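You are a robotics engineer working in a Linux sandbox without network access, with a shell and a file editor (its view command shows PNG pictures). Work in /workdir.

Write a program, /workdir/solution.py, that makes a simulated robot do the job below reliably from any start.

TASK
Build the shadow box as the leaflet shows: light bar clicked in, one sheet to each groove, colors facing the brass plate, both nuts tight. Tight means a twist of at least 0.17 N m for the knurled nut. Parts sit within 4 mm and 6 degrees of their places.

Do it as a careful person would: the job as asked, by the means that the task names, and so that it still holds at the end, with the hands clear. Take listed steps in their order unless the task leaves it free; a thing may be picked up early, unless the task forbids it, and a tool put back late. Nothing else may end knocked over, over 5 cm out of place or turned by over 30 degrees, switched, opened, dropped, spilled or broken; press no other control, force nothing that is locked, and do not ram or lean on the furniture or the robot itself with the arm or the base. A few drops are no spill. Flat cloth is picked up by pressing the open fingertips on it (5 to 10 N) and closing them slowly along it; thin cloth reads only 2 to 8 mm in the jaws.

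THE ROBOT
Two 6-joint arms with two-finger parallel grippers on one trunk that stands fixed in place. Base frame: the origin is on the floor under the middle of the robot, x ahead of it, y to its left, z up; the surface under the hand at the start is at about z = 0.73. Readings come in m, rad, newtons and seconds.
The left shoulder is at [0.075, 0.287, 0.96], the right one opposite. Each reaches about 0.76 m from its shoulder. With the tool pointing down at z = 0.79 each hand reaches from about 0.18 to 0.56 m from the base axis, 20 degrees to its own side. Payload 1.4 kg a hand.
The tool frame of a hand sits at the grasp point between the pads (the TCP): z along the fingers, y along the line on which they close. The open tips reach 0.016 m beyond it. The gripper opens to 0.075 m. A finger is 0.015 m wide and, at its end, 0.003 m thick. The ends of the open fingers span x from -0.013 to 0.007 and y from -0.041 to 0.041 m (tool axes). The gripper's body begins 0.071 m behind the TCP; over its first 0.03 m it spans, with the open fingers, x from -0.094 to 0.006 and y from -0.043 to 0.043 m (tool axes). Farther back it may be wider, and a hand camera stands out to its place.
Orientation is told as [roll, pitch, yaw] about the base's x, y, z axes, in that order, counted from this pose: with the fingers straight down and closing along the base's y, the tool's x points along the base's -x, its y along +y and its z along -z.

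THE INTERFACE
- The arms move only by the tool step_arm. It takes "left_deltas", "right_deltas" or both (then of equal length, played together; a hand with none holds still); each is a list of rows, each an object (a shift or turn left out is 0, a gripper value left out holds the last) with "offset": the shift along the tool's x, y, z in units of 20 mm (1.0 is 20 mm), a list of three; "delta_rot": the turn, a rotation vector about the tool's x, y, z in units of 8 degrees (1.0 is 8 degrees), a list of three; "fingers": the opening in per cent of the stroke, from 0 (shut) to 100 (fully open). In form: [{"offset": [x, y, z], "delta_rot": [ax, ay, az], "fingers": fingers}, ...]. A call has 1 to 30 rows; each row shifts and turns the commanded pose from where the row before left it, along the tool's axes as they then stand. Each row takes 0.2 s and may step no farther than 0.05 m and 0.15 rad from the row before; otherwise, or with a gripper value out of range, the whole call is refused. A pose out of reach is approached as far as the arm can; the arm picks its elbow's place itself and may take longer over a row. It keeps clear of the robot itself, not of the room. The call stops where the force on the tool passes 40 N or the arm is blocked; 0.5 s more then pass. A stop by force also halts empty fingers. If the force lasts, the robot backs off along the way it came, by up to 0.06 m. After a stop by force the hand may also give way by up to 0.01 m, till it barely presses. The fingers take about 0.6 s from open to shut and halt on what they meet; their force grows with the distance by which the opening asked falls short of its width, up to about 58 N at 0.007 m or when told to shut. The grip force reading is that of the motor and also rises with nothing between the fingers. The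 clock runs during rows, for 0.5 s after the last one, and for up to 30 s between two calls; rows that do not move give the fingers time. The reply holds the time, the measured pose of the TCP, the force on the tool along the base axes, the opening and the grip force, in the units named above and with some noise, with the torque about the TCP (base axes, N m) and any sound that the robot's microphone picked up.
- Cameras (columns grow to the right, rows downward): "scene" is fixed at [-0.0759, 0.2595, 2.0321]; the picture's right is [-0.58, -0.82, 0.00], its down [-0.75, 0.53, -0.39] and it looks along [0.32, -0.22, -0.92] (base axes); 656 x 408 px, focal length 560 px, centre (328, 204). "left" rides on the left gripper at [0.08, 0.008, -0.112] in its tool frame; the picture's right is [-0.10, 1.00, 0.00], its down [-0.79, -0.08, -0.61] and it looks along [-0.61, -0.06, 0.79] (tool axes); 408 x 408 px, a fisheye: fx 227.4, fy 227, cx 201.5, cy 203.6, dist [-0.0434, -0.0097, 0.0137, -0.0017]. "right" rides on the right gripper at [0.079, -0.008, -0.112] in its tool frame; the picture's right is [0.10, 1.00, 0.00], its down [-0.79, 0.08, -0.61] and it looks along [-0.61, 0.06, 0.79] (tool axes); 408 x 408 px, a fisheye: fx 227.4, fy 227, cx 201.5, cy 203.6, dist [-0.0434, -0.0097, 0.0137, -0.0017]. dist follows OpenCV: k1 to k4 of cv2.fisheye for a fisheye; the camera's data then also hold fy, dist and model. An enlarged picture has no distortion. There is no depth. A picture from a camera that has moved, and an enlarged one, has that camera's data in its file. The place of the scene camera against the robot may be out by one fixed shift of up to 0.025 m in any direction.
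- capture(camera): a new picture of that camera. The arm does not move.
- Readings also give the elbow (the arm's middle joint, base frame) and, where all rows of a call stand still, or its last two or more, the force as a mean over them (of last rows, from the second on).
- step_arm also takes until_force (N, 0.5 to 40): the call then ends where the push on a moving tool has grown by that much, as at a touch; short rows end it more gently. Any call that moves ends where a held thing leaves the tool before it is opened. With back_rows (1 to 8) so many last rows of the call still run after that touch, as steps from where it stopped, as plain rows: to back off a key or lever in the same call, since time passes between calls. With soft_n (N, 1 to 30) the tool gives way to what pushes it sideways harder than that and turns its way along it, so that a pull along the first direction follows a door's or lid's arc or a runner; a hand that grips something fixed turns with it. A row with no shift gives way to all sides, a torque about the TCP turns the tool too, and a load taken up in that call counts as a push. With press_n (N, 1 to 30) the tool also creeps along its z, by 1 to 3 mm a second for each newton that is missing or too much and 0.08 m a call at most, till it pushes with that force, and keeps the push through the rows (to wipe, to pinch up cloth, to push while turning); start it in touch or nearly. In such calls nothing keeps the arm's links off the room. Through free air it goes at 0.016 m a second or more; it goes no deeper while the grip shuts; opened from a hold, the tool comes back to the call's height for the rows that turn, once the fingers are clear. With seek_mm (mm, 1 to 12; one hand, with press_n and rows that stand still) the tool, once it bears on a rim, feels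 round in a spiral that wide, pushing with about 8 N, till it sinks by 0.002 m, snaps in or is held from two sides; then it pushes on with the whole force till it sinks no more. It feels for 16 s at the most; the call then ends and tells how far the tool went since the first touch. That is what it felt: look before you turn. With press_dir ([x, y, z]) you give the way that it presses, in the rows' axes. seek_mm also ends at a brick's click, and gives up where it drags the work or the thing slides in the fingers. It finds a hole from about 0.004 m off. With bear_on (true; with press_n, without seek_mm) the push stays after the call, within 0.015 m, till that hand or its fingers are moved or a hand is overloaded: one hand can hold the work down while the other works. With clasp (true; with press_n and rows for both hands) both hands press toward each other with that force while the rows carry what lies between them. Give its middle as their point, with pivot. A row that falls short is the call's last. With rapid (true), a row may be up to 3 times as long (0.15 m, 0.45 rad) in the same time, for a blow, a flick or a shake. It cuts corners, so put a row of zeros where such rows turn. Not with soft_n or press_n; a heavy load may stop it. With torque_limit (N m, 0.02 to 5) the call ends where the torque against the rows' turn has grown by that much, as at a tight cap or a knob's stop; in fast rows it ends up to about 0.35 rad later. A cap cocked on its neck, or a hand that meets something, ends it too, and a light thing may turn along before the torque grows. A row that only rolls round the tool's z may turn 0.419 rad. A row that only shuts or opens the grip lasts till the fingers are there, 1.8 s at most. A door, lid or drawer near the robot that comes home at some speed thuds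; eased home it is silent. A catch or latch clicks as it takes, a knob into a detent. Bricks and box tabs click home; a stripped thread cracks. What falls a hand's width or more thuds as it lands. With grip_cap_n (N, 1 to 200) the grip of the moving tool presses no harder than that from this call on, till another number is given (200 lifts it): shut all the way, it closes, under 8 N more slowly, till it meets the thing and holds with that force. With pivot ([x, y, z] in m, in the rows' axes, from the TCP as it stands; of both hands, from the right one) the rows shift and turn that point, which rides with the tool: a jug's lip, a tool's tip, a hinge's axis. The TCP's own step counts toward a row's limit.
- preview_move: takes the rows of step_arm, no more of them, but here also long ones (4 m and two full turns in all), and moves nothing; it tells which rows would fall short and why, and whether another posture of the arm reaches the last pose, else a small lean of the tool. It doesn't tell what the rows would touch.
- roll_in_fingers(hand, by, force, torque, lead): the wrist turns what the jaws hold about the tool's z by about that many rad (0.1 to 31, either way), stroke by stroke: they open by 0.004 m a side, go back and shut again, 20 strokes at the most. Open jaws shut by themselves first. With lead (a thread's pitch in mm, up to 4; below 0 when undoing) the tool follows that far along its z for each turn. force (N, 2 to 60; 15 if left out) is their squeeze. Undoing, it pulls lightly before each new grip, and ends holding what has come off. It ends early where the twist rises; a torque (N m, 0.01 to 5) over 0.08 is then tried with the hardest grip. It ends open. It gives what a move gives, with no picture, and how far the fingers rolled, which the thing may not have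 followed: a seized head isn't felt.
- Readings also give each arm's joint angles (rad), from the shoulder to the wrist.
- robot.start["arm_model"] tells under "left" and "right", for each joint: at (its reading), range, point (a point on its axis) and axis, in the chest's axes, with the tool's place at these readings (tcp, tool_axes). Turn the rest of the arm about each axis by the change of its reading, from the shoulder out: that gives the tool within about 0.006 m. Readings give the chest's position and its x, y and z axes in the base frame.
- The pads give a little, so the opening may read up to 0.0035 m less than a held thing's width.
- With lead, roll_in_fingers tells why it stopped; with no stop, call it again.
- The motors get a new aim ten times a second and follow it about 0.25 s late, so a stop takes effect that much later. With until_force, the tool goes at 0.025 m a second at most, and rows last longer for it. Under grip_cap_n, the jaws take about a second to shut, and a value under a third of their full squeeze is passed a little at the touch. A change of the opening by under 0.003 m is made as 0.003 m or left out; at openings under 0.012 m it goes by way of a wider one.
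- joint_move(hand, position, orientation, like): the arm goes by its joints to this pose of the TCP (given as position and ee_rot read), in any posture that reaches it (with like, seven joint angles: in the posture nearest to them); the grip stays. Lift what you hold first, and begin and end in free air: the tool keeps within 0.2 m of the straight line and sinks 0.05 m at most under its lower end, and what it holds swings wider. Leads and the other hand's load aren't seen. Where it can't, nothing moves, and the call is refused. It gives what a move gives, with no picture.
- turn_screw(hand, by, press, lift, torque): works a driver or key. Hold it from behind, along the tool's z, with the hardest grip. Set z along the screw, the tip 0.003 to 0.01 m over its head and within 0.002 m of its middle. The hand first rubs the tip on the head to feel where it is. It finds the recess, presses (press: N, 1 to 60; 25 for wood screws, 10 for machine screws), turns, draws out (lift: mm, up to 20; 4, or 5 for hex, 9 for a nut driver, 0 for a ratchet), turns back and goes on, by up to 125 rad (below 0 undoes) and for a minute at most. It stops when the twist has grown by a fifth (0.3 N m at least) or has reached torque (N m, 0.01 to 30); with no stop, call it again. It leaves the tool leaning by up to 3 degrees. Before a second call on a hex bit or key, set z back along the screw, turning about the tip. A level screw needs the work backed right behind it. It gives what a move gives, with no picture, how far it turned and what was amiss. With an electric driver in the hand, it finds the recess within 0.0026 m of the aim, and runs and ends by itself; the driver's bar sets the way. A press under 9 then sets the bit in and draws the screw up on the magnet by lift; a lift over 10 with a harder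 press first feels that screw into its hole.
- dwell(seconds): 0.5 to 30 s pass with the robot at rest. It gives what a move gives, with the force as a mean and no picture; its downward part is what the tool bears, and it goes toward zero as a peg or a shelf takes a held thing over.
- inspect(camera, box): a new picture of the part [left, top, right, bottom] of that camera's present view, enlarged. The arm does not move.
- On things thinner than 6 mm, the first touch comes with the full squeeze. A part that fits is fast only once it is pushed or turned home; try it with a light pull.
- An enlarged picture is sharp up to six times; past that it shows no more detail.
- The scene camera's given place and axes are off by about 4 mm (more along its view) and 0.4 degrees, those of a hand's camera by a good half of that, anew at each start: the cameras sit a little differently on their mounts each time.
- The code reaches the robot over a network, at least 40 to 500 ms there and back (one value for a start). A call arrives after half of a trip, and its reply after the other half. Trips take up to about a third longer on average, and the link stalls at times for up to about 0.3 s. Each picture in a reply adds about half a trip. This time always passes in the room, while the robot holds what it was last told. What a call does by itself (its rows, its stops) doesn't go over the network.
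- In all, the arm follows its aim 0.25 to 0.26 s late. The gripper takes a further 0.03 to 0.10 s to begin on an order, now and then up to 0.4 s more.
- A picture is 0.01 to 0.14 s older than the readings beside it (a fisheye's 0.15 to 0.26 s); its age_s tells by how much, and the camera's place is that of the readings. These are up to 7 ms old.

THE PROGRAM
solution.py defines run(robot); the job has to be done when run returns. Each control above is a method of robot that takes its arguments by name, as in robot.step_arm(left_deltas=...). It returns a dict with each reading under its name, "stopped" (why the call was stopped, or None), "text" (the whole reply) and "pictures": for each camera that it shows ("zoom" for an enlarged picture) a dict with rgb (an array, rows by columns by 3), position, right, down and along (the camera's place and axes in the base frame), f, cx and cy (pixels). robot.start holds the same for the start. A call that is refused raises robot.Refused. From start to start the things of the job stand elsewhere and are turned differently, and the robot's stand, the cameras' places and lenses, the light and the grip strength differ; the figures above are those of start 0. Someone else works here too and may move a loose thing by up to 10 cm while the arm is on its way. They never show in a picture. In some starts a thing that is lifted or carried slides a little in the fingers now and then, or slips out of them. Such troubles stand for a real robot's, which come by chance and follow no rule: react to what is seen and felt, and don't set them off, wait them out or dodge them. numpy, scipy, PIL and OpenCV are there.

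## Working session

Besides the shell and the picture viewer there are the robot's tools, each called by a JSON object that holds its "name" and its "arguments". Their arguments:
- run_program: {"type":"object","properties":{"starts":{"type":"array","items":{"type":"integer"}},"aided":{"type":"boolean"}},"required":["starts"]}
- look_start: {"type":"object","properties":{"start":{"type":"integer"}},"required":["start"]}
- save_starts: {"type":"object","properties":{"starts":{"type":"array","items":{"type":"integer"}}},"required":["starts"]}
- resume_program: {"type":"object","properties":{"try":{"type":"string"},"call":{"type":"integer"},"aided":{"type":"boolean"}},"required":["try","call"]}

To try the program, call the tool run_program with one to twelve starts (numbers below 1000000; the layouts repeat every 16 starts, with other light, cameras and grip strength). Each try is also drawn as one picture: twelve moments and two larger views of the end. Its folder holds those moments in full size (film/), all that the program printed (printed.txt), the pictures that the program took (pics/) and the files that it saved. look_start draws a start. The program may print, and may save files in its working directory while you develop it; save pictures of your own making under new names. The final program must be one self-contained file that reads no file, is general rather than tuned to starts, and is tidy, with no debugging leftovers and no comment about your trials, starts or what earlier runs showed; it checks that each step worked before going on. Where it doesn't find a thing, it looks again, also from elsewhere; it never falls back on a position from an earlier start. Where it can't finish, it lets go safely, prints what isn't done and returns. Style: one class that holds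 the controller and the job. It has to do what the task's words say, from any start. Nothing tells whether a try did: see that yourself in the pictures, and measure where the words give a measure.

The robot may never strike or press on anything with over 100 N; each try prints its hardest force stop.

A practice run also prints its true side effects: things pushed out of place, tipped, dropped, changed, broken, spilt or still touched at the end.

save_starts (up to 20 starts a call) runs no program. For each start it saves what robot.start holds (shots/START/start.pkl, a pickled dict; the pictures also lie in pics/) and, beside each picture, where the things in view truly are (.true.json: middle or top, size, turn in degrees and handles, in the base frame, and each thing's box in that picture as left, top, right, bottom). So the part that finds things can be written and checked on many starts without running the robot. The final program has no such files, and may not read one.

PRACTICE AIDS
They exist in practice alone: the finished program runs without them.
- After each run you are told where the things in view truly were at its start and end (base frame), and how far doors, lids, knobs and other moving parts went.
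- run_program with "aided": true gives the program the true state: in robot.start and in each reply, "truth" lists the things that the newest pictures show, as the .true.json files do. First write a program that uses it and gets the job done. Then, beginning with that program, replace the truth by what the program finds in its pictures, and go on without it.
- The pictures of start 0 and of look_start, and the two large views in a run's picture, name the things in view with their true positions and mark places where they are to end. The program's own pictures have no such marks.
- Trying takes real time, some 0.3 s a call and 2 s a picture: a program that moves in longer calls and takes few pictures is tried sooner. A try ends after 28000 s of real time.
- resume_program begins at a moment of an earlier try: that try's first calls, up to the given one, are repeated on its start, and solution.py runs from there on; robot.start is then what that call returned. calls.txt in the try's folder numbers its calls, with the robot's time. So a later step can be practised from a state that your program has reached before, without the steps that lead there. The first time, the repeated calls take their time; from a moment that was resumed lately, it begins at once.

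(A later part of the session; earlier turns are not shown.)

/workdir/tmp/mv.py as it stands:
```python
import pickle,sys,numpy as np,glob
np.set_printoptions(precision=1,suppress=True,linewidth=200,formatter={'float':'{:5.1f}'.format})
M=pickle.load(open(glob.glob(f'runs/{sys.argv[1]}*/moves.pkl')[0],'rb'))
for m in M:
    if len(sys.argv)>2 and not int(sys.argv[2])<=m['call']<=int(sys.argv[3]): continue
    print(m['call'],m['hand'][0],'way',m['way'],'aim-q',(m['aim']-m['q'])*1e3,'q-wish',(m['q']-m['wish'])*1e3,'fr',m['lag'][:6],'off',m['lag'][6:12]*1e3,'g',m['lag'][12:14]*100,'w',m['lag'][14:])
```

{"name": "resume_program", "arguments": {"try": "016_start14", "call": 61}}

```text
start 14: the program ran to its end; ended at 229 s after 60 calls; force stops 0; side effects: shadow light is still touched; picture: runs/017_start14/film.png
truly, at the start (base frame, m): shadow box plinth middle [0.379, -0.006, 0.813], turned 175.0 degrees; grooved side middle [0.284, 0.189, 0.801], turned -89.0 degrees; grooved side middle [0.434, 0.192, 0.801], turned -89.0 degrees; rabbit paper-cut middle [0.359, 0.323, 0.791], turned -89.0 degrees; cat paper-cut middle [0.483, 0.326, 0.791], turned -89.0 degrees; squirrel paper-cut middle [0.235, 0.32, 0.791], turned -89.0 degrees; fir paper-cut middle [0.421, 0.324, 0.791], turned -89.0 degrees; moon paper-cut middle [0.296, 0.322, 0.791], turned -89.0 degrees; front pane middle [0.433, -0.289, 0.791], turned -90.0 degrees; back board middle [0.483, -0.289, 0.791], turned -90.0 degrees; shadow box lid middle [0.271, -0.289, 0.753], turned -90.0 degrees; light bar middle [0.378, -0.289, 0.744], turned -90.0 degrees; knurled nut middle [0.43, -0.178, 0.742], turned 145.0 degrees; knurled nut middle [0.378, -0.39, 0.742], turned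 90.0 degrees; woodwork tray middle [0.354, -0.289, 0.742], turned -90.0 degrees; paper-cut tray middle [0.357, 0.285, 0.742], turned -89.0 degrees
truly, at the end (base frame, m): shadow box plinth middle [0.296, 0.0, 0.813], turned -90.0 degrees; grooved side middle [0.284, 0.189, 0.801], turned -89.0 degrees; grooved side middle [0.434, 0.192, 0.801], turned -89.0 degrees; rabbit paper-cut middle [0.359, 0.323, 0.791], turned -89.0 degrees; cat paper-cut middle [0.483, 0.326, 0.791], turned -89.0 degrees; squirrel paper-cut middle [0.235, 0.32, 0.791], turned -89.0 degrees; fir paper-cut middle [0.421, 0.324, 0.791], turned -89.0 degrees; moon paper-cut middle [0.296, 0.322, 0.791], turned -89.0 degrees; front pane middle [0.433, -0.289, 0.791], turned -90.0 degrees; back board middle [0.483, -0.289, 0.791], turned -90.0 degrees; shadow box lid middle [0.271, -0.289, 0.753], turned -90.0 degrees; light bar middle [0.336, 0.0, 0.776], turned -90.0 degrees; knurled nut middle [0.378, -0.39, 0.742], turned 90.0 degrees; woodwork tray middle [0.354, -0.289, 0.742], turned -90.0 degrees; paper-cut tray middle [0.357, 0.285, 0.742], turned -89.0 degrees; shadow box leaflet middle [0.662, -0.029, 0.863], turned -86.0 degrees
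```

```bash
cd /workdir; grep -E 'TRY|heard|Error|see' runs/017*/log.txt | cut -c1-220; head -3 runs/016*/calls.txt
```

```text
 see[0] right q0.89 n458 s1.3 bar [-0. -0.  0.] [-0.01  0.    0.  ]; plinth [ 0.6  0.4 -0. ] [-0.01 -0.01 -0.05]
TRY (0, 1, 0) above [-0.9  2.6  5.7] [ 0.03 -0.04  0.08] down [-2.1  2.5  3.9] [0.25 0.2  0.19] stir [-2.   3.4  4.5] [0.76 0.5  0.06]
 see[1] right q0.88 n461 s1.2 bar [ 0. -0.  0.] [-0.01 -0.01  0.  ]; plinth [-0.5 -0.6 -0. ] [-0.07  0.03  0.09]
TRY (0, -1, 0) above [ 1.  -2.3  6.1] [ 0.06 -0.42  0.  ] down [ 0.2 -1.7  4.1] [ 0.05 -0.24  0.12] stir [-0.8  0.7  1. ] [ 0.26  0.17 -0.01]
 see[2] right q0.90 n463 s2.0 bar [ 0. -0.  0.] [-0.02 -0.    0.  ]; plinth [0.2 1.2 0.1] [ 0.    0.09 -0.03]
TRY (1.5, 0, 0) above [ 2.6 -1.9  4.2] [-0.18 -0.1   0.15] down [ 2.4 -1.8  3.4] [-0.19  0.02  0.15] stir [-0.2  0.4  1.1] [-0.2   0.48 -0.08]
 see[3] right q0.89 n460 s2.1 bar [ 0. -0.  0.] [-0.01 -0.    0.  ]; plinth [-0.7 -1.2 -0.2] [-0.03 -0.02  0.1 ]
TRY (-1.5, 0, 0) above [-1.   0.2  6.2] [ 0.03 -0.12 -0.23] down [-0.8 -0.1  1.3] [ 0.03 -0.29 -0.29] stir [0.  0.8 1. ] [ 0.25 -0.29 -0.06]
 see[4] right q0.89 n454 s1.2 bar [ 0. -0.  0.] [-0.01 -0.    0.  ]; plinth [0.4 0.4 0.3] [-0.03  0.01  0.1 ]
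TRY (0, 0, 1) above [ 0.1 -0.4  4.7] [-0.21  0.09  0.94] down [ 0.1 -0.7  3.5] [-0.21 -0.03  0.99] stir [-0.5  1.   0.9] [0.06 0.39 0.76]
 see[5] right q0.88 n469 s2.3 bar [ 0. -0.  0.] [-0.01  0.01  0.  ]; plinth [ 0.6  0.6 -0.2] [-0.02 -0.04  0.47]
TRY (0, 0, -1) above [ 0.8 -0.6  5.5] [-0.27 -0.06 -1.  ] down [-0.1 -0.1  4.3] [-0.04  0.05 -1.01] stir [-0.1  1.1  0.9] [ 0.25 -0.05 -1.01]
 see[6] right q0.89 n455 s1.8 bar [ 0. -0.  0.] [-0.01  0.    0.  ]; plinth [-0.2  0.2 -0.1] [ 0.    0.   -0.43]
TRY (0, 2, 0) above [-2.1  3.8  7.1] [ 0.35  0.47 -0.07] down [-0.7  2.4  4.1] [0.06 0.29 0.06] stir [-1.8  3.3  4.6] [0.58 0.41 0.04]
 see[7] right q0.90 n457 s2.9 bar [ 0. -0.  0.] [-0.01 -0.    0.  ]; plinth [-1.6 -1.   0.2] [-0.04  0.07  0.06]
TRY (1, -1.5, 0.7) above [ 2.3 -2.2  6.1] [-0.2  -0.02  0.7 ] down [ 2.7 -2.8  3.7] [-0.31 -0.2   0.7 ] stir [-0.9  0.9  2.5] [0.3  0.28 0.68]
 see[8] right q0.88 n466 s1.4 bar [-0. -0.  0.] [-0.01  0.    0.  ]; plinth [ 0.1  0.4 -0.2] [0.   0.02 0.28]
TRY (-1.5, 1, -0.7) above [-2.5  1.3  5.7] [-0.   -0.07 -0.67] down [-4.8  3.   4.6] [ 0.38  0.45 -0.68] stir [-4.1  1.6  3.7] [ 0.21  0.51 -0.67]
 see[9] right q0.88 n468 s2.8 bar [ 0. -0.  0.] [-0.01  0.    0.  ]; plinth [0.7 1.6 0.4] [-0.    0.02 -0.01]
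TRY (2.5, 0, 0) above [3.2 0.5 5.5] [ 0.14 -0.12  0.26] down [2.5 0.2 3.8] [ 0.14 -0.    0.26] stir [1.  4.1 4.3] [ 0.95  0.25 -0.1 ]
1 1.2 s step_arm
2 2.6 s step_arm
3 2.8 s capture
```

```bash
cd /workdir; python3 tmp/mv.py 017 62 92 | cut -c1-250; grep move runs/017*/log.txt | head -24 | cut -c1-120
```

```text
62 r way [ -0.0   1.0  -1.0   1.0  -0.2   1.0] aim-q [ -0.2  10.9 -19.4  11.1   2.8   6.4] q-wish [  0.6   3.1   6.0  -2.6   1.5   2.9] fr [  0.8   1.0   0.8   0.7   0.9   0.9] off [  1.0   0.4   1.0  -1.4  -3.6  -3.0] g [ -1.9  -2.5] w [  0.6]
64 r way [ -1.0   1.0  -1.0  -1.0  -0.8  -0.7] aim-q [ -1.9   6.3  -4.9  -3.7  -0.8   1.8] q-wish [ -1.2   6.7 -10.8   4.3   0.9  -2.6] fr [  0.8   1.0   0.8   0.6   0.9   0.9] off [  0.5   0.1   1.2  -1.1  -4.1  -2.6] g [ -1.9  -2.5] w [  0.6]
65 r way [ -0.9   1.0   1.0  -1.0  -0.8  -0.6] aim-q [ -3.1  19.1  15.4 -16.0  -0.9   2.3] q-wish [  0.9  -8.7 -11.7  15.0   1.2  -2.4] fr [  0.8   1.0   0.8   0.6   0.9   0.9] off [  0.5   0.1   1.2  -1.1  -4.1  -2.6] g [ -1.9  -2.5] w [  0.6]
66 r way [ -1.0   0.3  -1.0   0.2  -0.8  -0.2] aim-q [ -3.1  14.5 -11.5   2.4  -4.3   2.4] q-wish [  0.6 -16.7   0.0   1.5   4.7  -0.3] fr [  0.8   1.0   0.8   0.6   0.9   0.9] off [  0.5   0.1   1.2  -1.1  -4.1  -2.6] g [ -1.9  -2.5] w [  0.6]
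67 r way [ -0.8  -1.0  -1.0   1.0   1.0  -0.5] aim-q [ -2.4 -20.1  -8.3   4.1   4.9  -0.1] q-wish [  0.4  -5.3  -3.7   3.1   6.8   0.7] fr [  0.8   1.0   0.8   0.6   0.9   0.9] off [  0.5   0.1   1.2  -1.1  -4.1  -2.6] g [ -1.9  -2.5] w [  0.6]
68 r way [  0.4   1.0   1.0   1.0  -1.0   1.0] aim-q [  1.4   9.5   3.8   3.8  -4.5   6.5] q-wish [  0.5   1.0  -0.3   3.7   3.5   1.8] fr [  0.8   1.0   0.8   0.6   0.9   0.9] off [  0.5   0.3   1.0   0.7  -3.2  -2.3] g [ -2.2  -2.6] w [  0.6]
70 r way [  0.8   1.0   1.0  -1.0  -1.0  -0.0] aim-q [ -0.5  11.0   1.5  -5.5  -8.2  -0.9] q-wish [  3.2  -0.8   1.8   3.8   5.4   3.2] fr [  0.8   1.0   0.8   0.6   0.9   0.9] off [  0.6   0.7   0.8   2.6  -2.0  -2.3] g [ -2.3  -2.8] w [  0.6]
71 r way [  0.9   1.0   1.0  -1.0  -1.0   0.1] aim-q [  0.2  22.7   8.3 -23.4  -8.2   2.1] q-wish [  2.5 -12.0  -5.7  20.5   3.4   0.4] fr [  0.8   1.0   0.8   0.6   0.9   0.9] off [  0.6   0.7   0.8   2.6  -2.0  -2.3] g [ -2.3  -2.8] w [  0.6]
72 r way [ -1.0   0.3  -1.0   0.1  -0.9  -0.2] aim-q [ -1.8   3.1  -6.8  -3.0  -6.2   2.4] q-wish [ -1.5  -5.1  -4.7   4.7   1.7  -1.3] fr [  0.8   1.0   0.8   0.6   0.9   0.9] off [  0.6   0.7   0.8   2.6  -2.0  -2.3] g [ -2.3  -2.8] w [  0.6]
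73 r way [ -1.0  -1.0  -1.0   1.0  -0.1  -1.0] aim-q [ -0.9 -22.4  -3.8  -2.0  -0.1  -2.6] q-wish [ -2.4  -2.7  -8.1   7.3   0.9  -0.2] fr [  0.8   1.0   0.8   0.6   0.9   0.9] off [  0.6   0.7   0.8   2.6  -2.0  -2.3] g [ -2.3  -2.8] w [  0.6]
74 r way [ -1.0  -1.0   1.0  -1.0  -1.0  -1.0] aim-q [ -3.8 -18.4   0.8   3.0  -5.2   0.2] q-wish [  0.4  -6.5   1.7  -5.9   0.2  -3.2] fr [  0.8   1.0   0.8   0.6   0.9   0.8] off [  0.5   0.5   1.1   1.9  -1.4  -3.8] g [ -2.4  -2.8] w [  0.6]
76 r way [ -1.0   1.0   1.0  -1.0  -1.0  -0.6] aim-q [ -4.8  10.8  -7.3   4.5  -3.8   2.1] q-wish [  1.4  -0.3   9.2  -5.5  -1.3  -1.3] fr [  0.8   1.0   0.8   0.6   0.9   0.8] off [  0.7   0.4   1.4   1.2  -1.3  -4.0] g [ -2.4  -2.8] w [  0.6]
77 r way [ -0.9   1.0   1.0  -1.0  -1.0  -0.4] aim-q [ -4.3  26.2  -3.1 -12.9  -1.8   3.2] q-wish [  0.7 -15.7   4.0  13.6  -2.7  -1.9] fr [  0.8   1.0   0.8   0.6   0.9   0.8] off [  0.7   0.4   1.4   1.2  -1.3  -4.0] g [ -2.4  -2.8] w [  0.6]
78 r way [ -1.0   0.3  -1.0   0.2  -0.9  -0.2] aim-q [ -2.0   3.1  -7.9  -1.2   3.6   2.8] q-wish [ -2.0  -5.2  -5.5   6.5  -7.9  -0.5] fr [  0.8   1.0   0.8   0.6   0.9   0.8] off [  0.7   0.4   1.4   1.2  -1.3  -4.0] g [ -2.4  -2.8] w [  0.6]
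79 r way [ -1.0  -1.0  -1.0   1.0  -1.0  -0.6] aim-q [ -3.3 -20.5  -8.0   3.1  -2.8   2.0] q-wish [ -0.7  -4.6  -5.8   5.5  -1.9  -1.5] fr [  0.8   1.0   0.8   0.6   0.9   0.8] off [  0.7   0.4   1.4   1.2  -1.3  -4.0] g [ -2.4  -2.8] w [  0.6]
80 r way [  1.0   1.0  -1.0   1.0   1.0   1.0] aim-q [  1.2  16.8  -8.3   2.6   6.5  10.3] q-wish [  1.1  -6.2  -5.6   6.0   1.3  -2.3] fr [  0.8   1.1   0.7   0.6   0.9   0.8] off [  0.5   0.1   0.6   1.1  -0.7  -5.0] g [ -1.9  -2.5] w [  0.6]
82 r way [  1.0   1.0   1.0  -1.0   0.3   1.0] aim-q [  2.5  12.3   3.4  -3.5   1.1   5.3] q-wish [ -0.6   0.3  -1.1   2.2   1.8   3.5] fr [  0.8   1.1   0.7   0.6   0.9   0.8] off [  0.5   0.2   0.5   1.4  -0.9  -3.8] g [ -1.9  -2.5] w [  0.5]
83 r way [  1.0   1.0   1.0  -1.0   0.3   1.0] aim-q [  1.7  17.9   7.8 -16.1  -0.7   2.2] q-wish [  0.3  -5.3  -5.1  14.0   3.7   5.3] fr [  0.8   1.1   0.7   0.6   0.9   0.8] off [  0.5   0.2   0.5   1.4  -0.9  -3.8] g [ -1.9  -2.5] w [  0.5]
84 r way [ -1.0   0.3  -1.0   0.2   0.4  -0.2] aim-q [ -3.1   6.8 -10.7  -5.9  -3.4   1.8] q-wish [ -1.1  -7.0  -0.1   8.3   6.6   0.0] fr [  0.8   1.1   0.7   0.6   0.9   0.8] off [  0.5   0.2   0.5   1.4  -0.9  -3.8] g [ -1.9  -2.5] w [  0.5]
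85 r way [ -1.0  -1.0  -1.0   1.0   1.0  -0.3] aim-q [ -2.4 -20.1 -11.3   9.8   4.4   1.8] q-wish [ -1.8  -3.6   0.2  -4.2   2.6  -0.5] fr [  0.8   1.1   0.7   0.6   0.9   0.8] off [  0.5   0.2   0.5   1.4  -0.9  -3.8] g [ -1.9  -2.5] w [  0.5]
86 r way [ -0.4  -1.0   1.0   1.0  -1.0  -1.0] aim-q [ -3.3 -20.8   6.4   2.7  -9.0  -5.6] q-wish [  1.0  -2.8  -3.7   2.9   4.1   3.7] fr [  0.8   1.1   0.7   0.6   0.9   0.8] off [  0.5   0.1   0.5   2.5  -0.2  -3.1] g [ -2.0  -2.5] w [  0.5]
88 r way [ -1.0   1.0   1.0  -1.0  -1.0  -1.0] aim-q [ -3.7   9.4   2.6  -0.5  -2.6  -3.4] q-wish [ -1.1   2.5   1.4  -2.6  -3.7   0.0] fr [  0.8   1.0   0.7   0.6   0.9   0.8] off [  0.6   0.0   0.9   1.9  -1.1  -2.8] g [ -2.2  -2.6] w [  0.5]
89 r way [ -0.9   1.0   1.0  -1.0  -1.0  -0.9] aim-q [ -3.8  21.2   9.7 -21.3  -2.4  -2.6] q-wish [ -0.2 -10.4  -6.1  19.2  -2.5  -0.2] fr [  0.8   1.0   0.7   0.6   0.9   0.8] off [  0.6   0.0   0.9   1.9  -1.1  -2.8] g [ -2.2  -2.6] w [  0.5]
90 r way [ -1.0   0.3  -1.0   0.2  -0.9  -0.2] aim-q [ -1.5   5.8 -10.0   0.7  -1.3  -0.8] q-wish [ -2.9  -7.6   0.2   1.6  -3.4   1.5] fr [  0.8   1.0   0.7   0.6   0.9   0.8] off [  0.6   0.0   0.9   1.9  -1.1  -2.8] g [ -2.2  -2.6] w [  0.5]
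91 r way [ -1.0  -1.0  -1.0   1.0  -1.0   0.4] aim-q [ -4.9 -21.3  -8.0   2.3  -5.3   3.0] q-wish [  0.5  -4.0  -2.1   3.2   0.2   0.6] fr [  0.8   1.0   0.7   0.6   0.9   0.8] off [  0.6   0.0   0.9   1.9  -1.1  -2.8] g [ -2.2  -2.6] w [  0.5]
92 r way [ -0.6   1.0  -1.0   1.0   0.7   1.0] aim-q [ -1.9   4.0  -0.7  -3.5   8.1   9.0] q-wish [ -1.4   6.7  -9.4   9.0  -2.9  -2.4] fr [  0.8   1.0   0.7   0.6   0.9   0.9] off [  0.4  -0.0   0.9   3.1  -2.4  -3.3] g [ -2.4  -2.6] w [  0.5]
 move#62 right rows 3 at [ 0.33 -0.02  0.78] lag [-1.4 -1.7 -2.3 -0.3  0.2 -0.1] F [-1.3 -1.9  0.4]
 move#64 right rows 3 at [ 0.34 -0.02  0.78] lag [ 1.7  0.9 -0.3 -0.  -0.   0.1] F [-1.6 -1.2  0. ]
 move#65 right rows 5 at [ 0.34 -0.02  0.78] lag [ 1.5  2.   5.8  0.2 -0.3  0.2] F [1.6 1.9 4.2]
 move#66 right rows 24 at [ 0.34 -0.02  0.78] lag [ 2.1  1.8  6.3  0.5 -0.8  0.1] F [-1.5 -1.4  0.8]
 move#67 right rows 4 at [ 0.34 -0.02  0.79] lag [ 1.7  0.6  3.   0.  -0.5 -0. ] F [ 0.1  1.6 -0.8]
 move#68 right rows 5 at [ 0.33 -0.02  0.78] lag [-0.4 -1.  -0.1 -0.3  0.  -0.1] F [-0.1 -0.3  0.5]
 move#70 right rows 4 at [ 0.33 -0.02  0.78] lag [-1.3 -0.9  0.2 -0.4 -0.1  0. ] F [-0.3  0.   1.3]
 move#71 right rows 5 at [ 0.33 -0.02  0.78] lag [-0.7 -0.1  6.2 -0.2 -0.   0.1] F [ 0.4 -0.6  4.6]
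 move#72 right rows 24 at [ 0.33 -0.02  0.78] lag [ 1.7  0.7  2.9  0.2 -0.3 -0. ] F [-0.5 -1.4  0.2]
 move#73 right rows 3 at [ 0.34 -0.02  0.79] lag [ 1.8  0.6  2.7  0.1 -0.2 -0.1] F [-1.   0.2 -1.3]
 move#74 right rows 4 at [ 0.33 -0.02  0.79] lag [ 1.3  1.6  1.9  0.5 -0.4  0.2] F [ 1.6  1.3 -0.9]
 move#76 right rows 4 at [ 0.33 -0.02  0.78] lag [-1.8 -1.1 -1.8 -0.1  0.2  0.2] F [-2.2 -0.6  0.7]
 move#77 right rows 5 at [ 0.33 -0.02  0.78] lag [-1.7 -0.9  5.4  0.   0.2  0.2] F [-1.5 -0.6  4.2]
 move#78 right rows 24 at [ 0.33 -0.02  0.78] lag [ 0.5  1.5  2.9  0.5  0.2 -0.1] F [-1.6 -1.4  0.4]
 move#79 right rows 3 at [ 0.33 -0.02  0.79] lag [ 1.1  1.3  2.9  0.3 -0.1  0.1] F [ 0.2 -0.1 -1.2]
 move#80 right rows 4 at [ 0.33 -0.02  0.79] lag [ 1.   1.5  3.5  0.2 -0.3  0.2] F [-0.6 -2.1  1.1]
 move#82 right rows 5 at [ 0.33 -0.02  0.78] lag [ 0.1 -0.5  0.2 -0.1 -0.  -0.2] F [-0.7 -0.3 -0.1]
 move#83 right rows 5 at [ 0.33 -0.02  0.78] lag [-0.2 -0.6  3.4 -0.3 -0.  -0.3] F [ 0.3 -0.6  1.1]
 move#84 right rows 24 at [ 0.33 -0.02  0.78] lag [ 0.7 -1.4  3.1 -0.3 -0.2 -0.1] F [-1.2 -2.3  1. ]
 move#85 right rows 3 at [ 0.34 -0.02  0.79] lag [ 1.9  0.5  1.2  0.2 -0.4 -0.1] F [-0.4 -0.2 -1.9]
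 move#86 right rows 4 at [ 0.33 -0.02  0.79] lag [ 0.8  0.7  1.9  0.  -0.3 -0.1] F [ 1.5  1.4 -0.7]
 move#88 right rows 4 at [ 0.33 -0.02  0.78] lag [-0.4 -0.2 -1.3  0.1  0.2 -0.1] F [-0.4 -0.3 -0.1]
 move#89 right rows 5 at [ 0.33 -0.02  0.78] lag [-0.6 -0.1  5.5 -0.   0.2 -0. ] F [-0.4  0.2  5.4]
 move#90 right rows 24 at [ 0.33 -0.02  0.78] lag [ 0.9  0.4  2.7  0.4 -0.1 -0.2] F [0.1 1.  1.8]
```

```bash
cd /workdir; ls; wc -l src/*.py dev/*.py; cat src/a_math.py src/b_shapes.py
```

```text
__pycache__
dev
pics
runs
shots
solution.py
src
start0
tmp
  192 src/a_math.py
  141 src/b_shapes.py
   92 src/c_vision.py
  287 src/d_filter.py
   91 src/e_motion.py
   99 src/f_plan.py
   80 src/g_hold.py
  145 dev/b_shapes_dims.py
   28 dev/dbg.py
   77 dev/devjob.py
   29 dev/e1.py
   25 dev/e10.py
   11 dev/e11.py
   20 dev/e12.py
   15 dev/e13.py
   22 dev/e2.py
   58 dev/e3.py
   36 dev/e4.py
   22 dev/e5.py
   25 dev/e6.py
   54 dev/e7.py
   22 dev/e8.py
    3 dev/e9.py
  111 dev/fit0.py
   13 dev/kin.py
   90 dev/lib0.py
   73 dev/off.py
 1861 total
"""Builds the shadow box with two arms and their hand cameras.

The arms' readings are several degrees off, so the program keeps a model of the scene: the
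shape of every part, where it stands and how each arm errs. A Kalman filter fits that model
to the edges in each picture, and every move is aimed through it.
"""
from functools import lru_cache
from itertools import product
from types import SimpleNamespace

import cv2
import numpy as np
from scipy.sparse.csgraph import dijkstra
from scipy.spatial import ConvexHull
from scipy.spatial.transform import Rotation

MM = 0.001
DEG = np.pi / 180
X, Y, Z = np.eye(3)


# ---------------------------------------------------------------- rigid motions

def turn(vector):
    return cv2.Rodrigues(np.asarray(vector, float))[0]


def frame(position=(0, 0, 0), rotation=None):
    pose = np.eye(4)
    pose[:3, 3] = position
    if rotation is not None:
        pose[:3, :3] = rotation
    return pose


def spot(x=0.0, y=0.0, z=0.0, yaw=0.0):
    return frame((x, y, z), turn(Z * yaw))


def spin(vector):
    return frame(rotation=turn(vector))


def inverse(pose):
    return frame(-pose[:3, :3].T @ pose[:3, 3], pose[:3, :3].T)


def carry(pose, points):
    return np.asarray(points) @ pose[:3, :3].T + pose[:3, 3]


def nudge(twist):
    return frame(twist[:3], turn(twist[3:]))


def twist_of(pose):
    return np.r_[pose[:3, 3], Rotation.from_matrix(pose[:3, :3]).as_rotvec()]


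def adjoint(pose):
    """Maps a small motion in a frame's own axes to the same motion about the base origin."""
    rotation, matrix = pose[:3, :3], np.zeros((6, 6))
    matrix[:3, :3] = matrix[3:, 3:] = rotation
    matrix[:3, 3:] = np.cross(pose[:3, 3], rotation.T).T
    return matrix


def between(first, second, share):
    step = twist_of(inverse(first) @ second)
    return first @ nudge(step * share)


def lifted(pose, height):
    return spot(z=height) @ pose


def heading(pose):
    return np.arctan2(pose[1, 0], pose[0, 0])


def wrap(angle):
    return (angle + np.pi) % (2 * np.pi) - np.pi


def unit(vectors):
    return vectors / (np.linalg.norm(vectors, axis=-1, keepdims=True) + 1e-12)


def outside(points, low, high):
    """Distance from a box, below zero within it."""
    gaps = np.maximum(low - points, points - high)
    return np.sqrt((gaps.clip(0) ** 2).sum(-1)) + gaps.max(-1).clip(None, 0)


# ---------------------------------------------------------------- the arms

HANDS = {"left": 1, "right": -1}
OTHER = {"left": "right", "right": "left"}
TIP = np.array([0.0, 0.0, 0.016])
DOWN = np.diag([-1.0, 1.0, -1.0])
SHOULDER = np.array([0.06, 0.3, 0.96])
SHOULDER_OUT, UPPER_ARM, WRIST = 0.02, 0.264, 0.074
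FOREARM, ELBOW_BEND = np.hypot(0.245, 0.06), np.arctan2(0.06, 0.245)
TCP_FROM_WRIST = np.array([0.044, 0.0, 0.1663])
JOINT_LOW = np.array([-2.583, -1.536, ELBOW_BEND + 0.15, -1.536, 0.035, -2.059])
JOINT_HIGH = np.array([3.019, 2.059, 3.054, 1.536, 3.107, 2.059])
LINK_MASS = np.array([1.2, 1.0, 0.4, 0.4, 0.7])
STIFFNESS = np.array([80, 80, 80, 10, 10, 10])
FRICTION = np.array([0.004, 0.0005, 0.002, 0.0065, 0.007, 0.006])
FRICTION_PER_TORQUE = np.array([0, 0.0017, 0.0017, 0, 0, 0])


def pointing(yaw=0.0, tilt=0.0, lean=0.0):
    """Tool axes: fingers down, tilted away from the camera's side, leant, then turned."""
    return turn(Z * yaw) @ turn(X * lean) @ turn(-Y * tilt) @ DOWN


def pinch(point, *angles):
    """The tool's pose with its fingertips at a point (millimetres)."""
    return frame(np.array(point) * MM, pointing(*angles)) @ frame(-TIP)


def shoulder(hand):
    return SHOULDER * [1, HANDS[hand], 1]


def chain(hand, joints):
    """A point on each joint's axis, the axes, and the tool's pose."""
    side = HANDS[hand]
    base = turn(-Z * side * joints[0])
    out, across = base[:, 0], base[:, 1]
    fore = joints[1] + joints[2] - ELBOW_BEND
    wrist = base @ turn(Y * (joints[1:4].sum() - np.pi))
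    tool = wrist @ turn(X * side * (joints[4] - np.pi / 2)) @ turn(Z * side * joints[5]) @ DOWN
    links = [shoulder(hand), SHOULDER_OUT * out,
             UPPER_ARM * (np.sin(joints[1]) * out + np.cos(joints[1]) * Z),
             FOREARM * (np.sin(fore) * out + np.cos(fore) * Z), -WRIST * wrist[:, 2], np.zeros(3)]
    points = np.cumsum(links, axis=0)
    axes = np.array([-side * Z, across, across, across, side * wrist[:, 0], -side * tool[:, 2]])
    return points, axes, frame(points[5] + tool @ TCP_FROM_WRIST, tool)


def solve(hand, pose):
    """Joint angles for a tool pose; past full stretch the elbow's angle tells by how much."""
    side = HANDS[hand]
    centre = carry(pose, -TCP_FROM_WRIST) - shoulder(hand)
    azimuth = np.arctan2(centre[1], centre[0])
    m = turn(-Z * azimuth) @ pose[:3, :3] @ DOWN
    pitch, swing = np.arctan2(m[0, 2], m[2, 2]), -np.arcsin(np.clip(m[1, 2], -1, 1))
    out = np.hypot(centre[0], centre[1]) - SHOULDER_OUT + WRIST * np.sin(pitch)
    up = centre[2] + WRIST * np.cos(pitch)
    cosine = (out ** 2 + up ** 2 - UPPER_ARM ** 2 - FOREARM ** 2) / (2 * UPPER_ARM * FOREARM)
    elbow = np.arccos(max(cosine, -1)) if cosine <= 1 else 1 - cosine
    lift = np.arctan2(out, up) - np.arctan2(FOREARM * np.sin(elbow),
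                                            UPPER_ARM + FOREARM * np.cos(elbow))
    elbow += ELBOW_BEND
    return np.array([-side * azimuth, lift, elbow, pitch + np.pi - lift - elbow,
                     side * swing + np.pi / 2, side * np.arctan2(m[1, 0], m[1, 1])])


def arm_points(hand, joints):
    points = chain(hand, joints)[0]
    return np.linspace(points[1:4], points[2:5], 6)[1:].reshape(-1, 3)


def joint_room(joints):
    """Angle left to the nearest joint limit; below zero the posture is out of reach."""
    room = np.minimum(joints - JOINT_LOW, JOINT_HIGH - joints)
    room[2] /= 2
    return room.min()


def gravity_torques(points, axes, tool):
    centres = np.array([(points[1] + points[2]) / 2, (points[2] + points[3]) / 2, points[4],
                        points[4], carry(tool, [-0.04, 0, -0.1])])
    masses = 9.8 * LINK_MASS * (np.arange(1, 6) >= np.arange(6)[:, None])
    moments = masses @ centres - masses.sum(1)[:, None] * points
    return axes[:, 1] * moments[:, 0] - axes[:, 0] * moments[:, 1]


def screws(hand, joints):
    """How each joint shifts and turns the tool."""
    points, axes, tool = chain(hand, joints)
    return np.c_[np.cross(axes, tool[:3, 3] - points), axes].T


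def lag_terms(hand, joints, way):
    """How far joints lag their aim: by friction, the aim's offset, own weight and the load."""
    torques, motions = gravity_torques(*chain(hand, joints)), screws(hand, joints)
    friction = np.diag(way * (FRICTION + FRICTION_PER_TORQUE * abs(torques)))
    offset = np.linalg.solve(motions.T @ motions + 1e-4 * np.eye(6), motions.T)
    return np.c_[friction, offset, np.diag(torques / STIFFNESS)[:, 1:3], motions[2] / STIFFNESS]


# ---------------------------------------------------------------- shapes (millimetres)

def solid(points, tone=0, edges=True):
    """A convex piece. Its tone tells if its outline is darker (-1) than what lies behind."""
    hull = ConvexHull(np.array(points, float) * MM, qhull_options="Qt")
    piece = SimpleNamespace(hulls=[hull], edges=[])
    for face, other in enumerate(hull.neighbors if edges else []):
        for k in np.flatnonzero(other > face):
            first, second = hull.equations[face, :3], hull.equations[other[k], :3]
            if first @ second < 0.9999:
                ends = hull.points[np.delete(hull.simplices[face], k)]
                piece.edges.append([*ends.ravel(), *first, *second, first @ second > 0.85, tone])
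    return piece


def block(xs, ys, zs, **kind):
    return solid(list(product(xs, ys, zs)), **kind)


def ring(x, y, z, radius, count=24):
    angles = np.arange(count) * 2 * np.pi / count
    return [(x + radius * np.cos(a), y + radius * np.sin(a), z) for a in angles]


def rod(x, y, radius, low, high, count=24, **kind):
    return solid(ring(x, y, low, radius, count) + ring(x, y, high, radius, count), **kind)


def lines(points, normal, closed=True):
    """Edges that lie in a face: the rim of a slot, the border of a print."""
    points = np.array(points, float) * MM
    pairs = list(zip(points, np.roll(points, -1, axis=0)))[:None if closed else -1]
    return SimpleNamespace(hulls=[], edges=[[*a, *b, *normal, *normal, False, 0] for a, b in pairs])


def rectangle(xs, ys, z):
    return lines([(xs[0], ys[0], z), (xs[1], ys[0], z), (xs[1], ys[1], z), (xs[0], ys[1], z)], Z)


def skin(hulls, spacing=9 * MM):
    """Points spread over the faces of convex pieces."""
    points = []
    for a, b, c in np.vstack([hull.points[hull.simplices] for hull in hulls]):
        count = int(1.5 * np.linalg.norm([b - a, c - b, a - c], axis=1).max() / spacing) + 1
        i, j = np.triu_indices(count + 1)
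        points.append(a + np.outer(j, b - a) / count + np.outer(i, c - b) / count)
    points = np.vstack(points)
    spaced = points[np.unique(np.round(points / spacing), axis=0, return_index=True)[1]]
    return np.vstack([spaced] + [hull.points[hull.vertices] for hull in hulls])


def shape(*pieces, brass=()):
    """Edges to be seen, planes that hide, boxes to keep clear of, and spots of brass colour."""
    hulls = [hull for piece in pieces for hull in piece.hulls]
    return SimpleNamespace(edges=np.array([e for piece in pieces for e in piece.edges], float),
                           planes=[np.unique(hull.equations.round(7), axis=0) for hull in hulls],
                           boxes=np.array([(hull.min_bound, hull.max_bound) for hull in hulls]),
                           corners=np.vstack([hull.points[hull.vertices] for hull in hulls]),
                           brass=np.reshape(brass, (-1, 3)) * MM, skin=skin(hulls))


def both(size):
    return -size, size


def plinth_shape():
    pieces = [block(both(112), both(62), (0, 26), tone=-1), rectangle(both(60.4), (30.45, 39.55), 26)]
    for s in both(1):
        pieces += [rectangle((s * 71, s * 85.5), both(50.25), 26), rod(s * 99, 0, 3, 25, 167, 16)]
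    return shape(*pieces)


def side_shape():
    body = block(both(7), both(50), (0, 132), tone=-1)
    body.edges = [e for e in body.edges if min(e[0], e[3]) < 0 or min(e[2], e[5]) < MM]
    teeth, grooves = [(7, -50, 132)], []
    for y in np.arange(-3, 4) * 14:
        teeth += [(7, y - 3.8, 132), (-1, y - 3.8, 132), (-1, y + 3.8, 132), (7, y + 3.8, 132)]
        wall = [(3.8, 132), (1.75, 123), (1.75, 17)]
        grooves.append(lines([(7, y - w, z) for w, z in wall] + [(7, y + w, z) for w, z in wall[::-1]],
                             X, closed=False))
    return shape(body, *grooves, lines(teeth + [(7, 50, 132)], Z, closed=False))


def bar_shape():
    places = (np.arange(8) - 3.5) * 14.3
    lamps = [rectangle((x - 2.63, x + 2.63), both(2.63), 18.2) for x in places]
    return shape(block(both(60), both(4.3), (0, 18)), *lamps, brass=[(x, 0, 18) for x in places])


def lid_shape():
    holes = [lines(ring(x, 0, 12, 3.5, 12), Z) for x in both(99)]
    return shape(block(both(112), both(62), (0, 12), tone=-1), rod(0, 0, 11, 24, 36), *holes)


def nut_shape():
    return shape(rod(0, 0, 11.2, 4, 14), rod(0, 0, 6.5, 0, 5, 12), lines(ring(0, 0, 14, 3.3, 12), Z),
                 brass=ring(0, 0, 14, 7.5, 8))


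def tray_shape(sheet_racks, side_racks=()):
    pieces = []
    for s in both(1):
        for inset in (0, 3.8):
            pieces += [lines([(s * (130 - inset), y, 12) for y in both(152)], Z, closed=False),
                       lines([(x, s * (160 - inset), 12) for x in both(122)], Z, closed=False)]
        pieces += [block((s * 130, s * 126), both(160), (0, 12), edges=False),
                   block(both(130), (s * 160, s * 156), (0, 12), edges=False)]
        pieces += [block((x - 55, x + 55), (y + s * 1.8, y + s * 8.2), (5, 24)) for x, y in sheet_racks]
        pieces += [block((x + s * 8, x + s * 14.3), (y - 35, y + 35), (5, 21)) for x, y in side_racks]
    return shape(*pieces, block(both(126), both(156), (0, 5), edges=False))


@lru_cache(maxsize=None)
def hand_shape(gap):
    """Fingers, rails, motor and camera in the tool frame, for an opening in millimetres."""
    pieces = [block((-95, 8), both(44), (-95, -62), edges=False),
              rod(-44, 0, 30, -200, -93, 8, edges=False),
              block((-14, 72), both(13), (-127, -116), edges=False)]
    sections = [(16, -4.5, 3), (-10, -30, 8), (-32, -52, 19), (-53, -97, 31), (-68, -97, 31)]
    for s, pair in product(both(1), zip(sections, sections[1:])):
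        pieces.append(solid([(x, s * (gap / 2 + y), z) for z, back, thick in pair
                             for x in (back, 7) for y in (0, thick)], edges=False))
    for s, ends in product(both(1), FINGER_OUTLINE):
        pieces.append(lines([(x, s * (gap / 2 + y), z) for x, y, z in ends], X, closed=False))
    form = shape(*pieces, block((72, 104), both(20), (-137, -105), edges=False))
    form.planes.pop()
    return form


FINGER_OUTLINE = [((7, 1, 15.1), (7, 2.6, 15.1)), ((7, 3.35, 12), (7, 6, -3)),
                  ((-4.1, 0, 16), (-19.9, 0, -3))]
PAPER_RACKS = [(-38, y) for y in (-124, -62, 0, 62, 124)]
SIDE_RACKS = [(95, -75), (95, 75)]
WOOD_RACKS = [(0, 78), (0, 128)]
PLINTH, SIDE, BAR, LID, NUT = plinth_shape(), side_shape(), bar_shape(), lid_shape(), nut_shape()
SHEET = shape(block(both(76.4), both(1.2), (0, 112)))
PAPER_TRAY, WOOD_TRAY = tray_shape(PAPER_RACKS, SIDE_RACKS), tray_shape(WOOD_RACKS)
TABLE, TRAY_FLOOR = 0.73, 5 * MM
```

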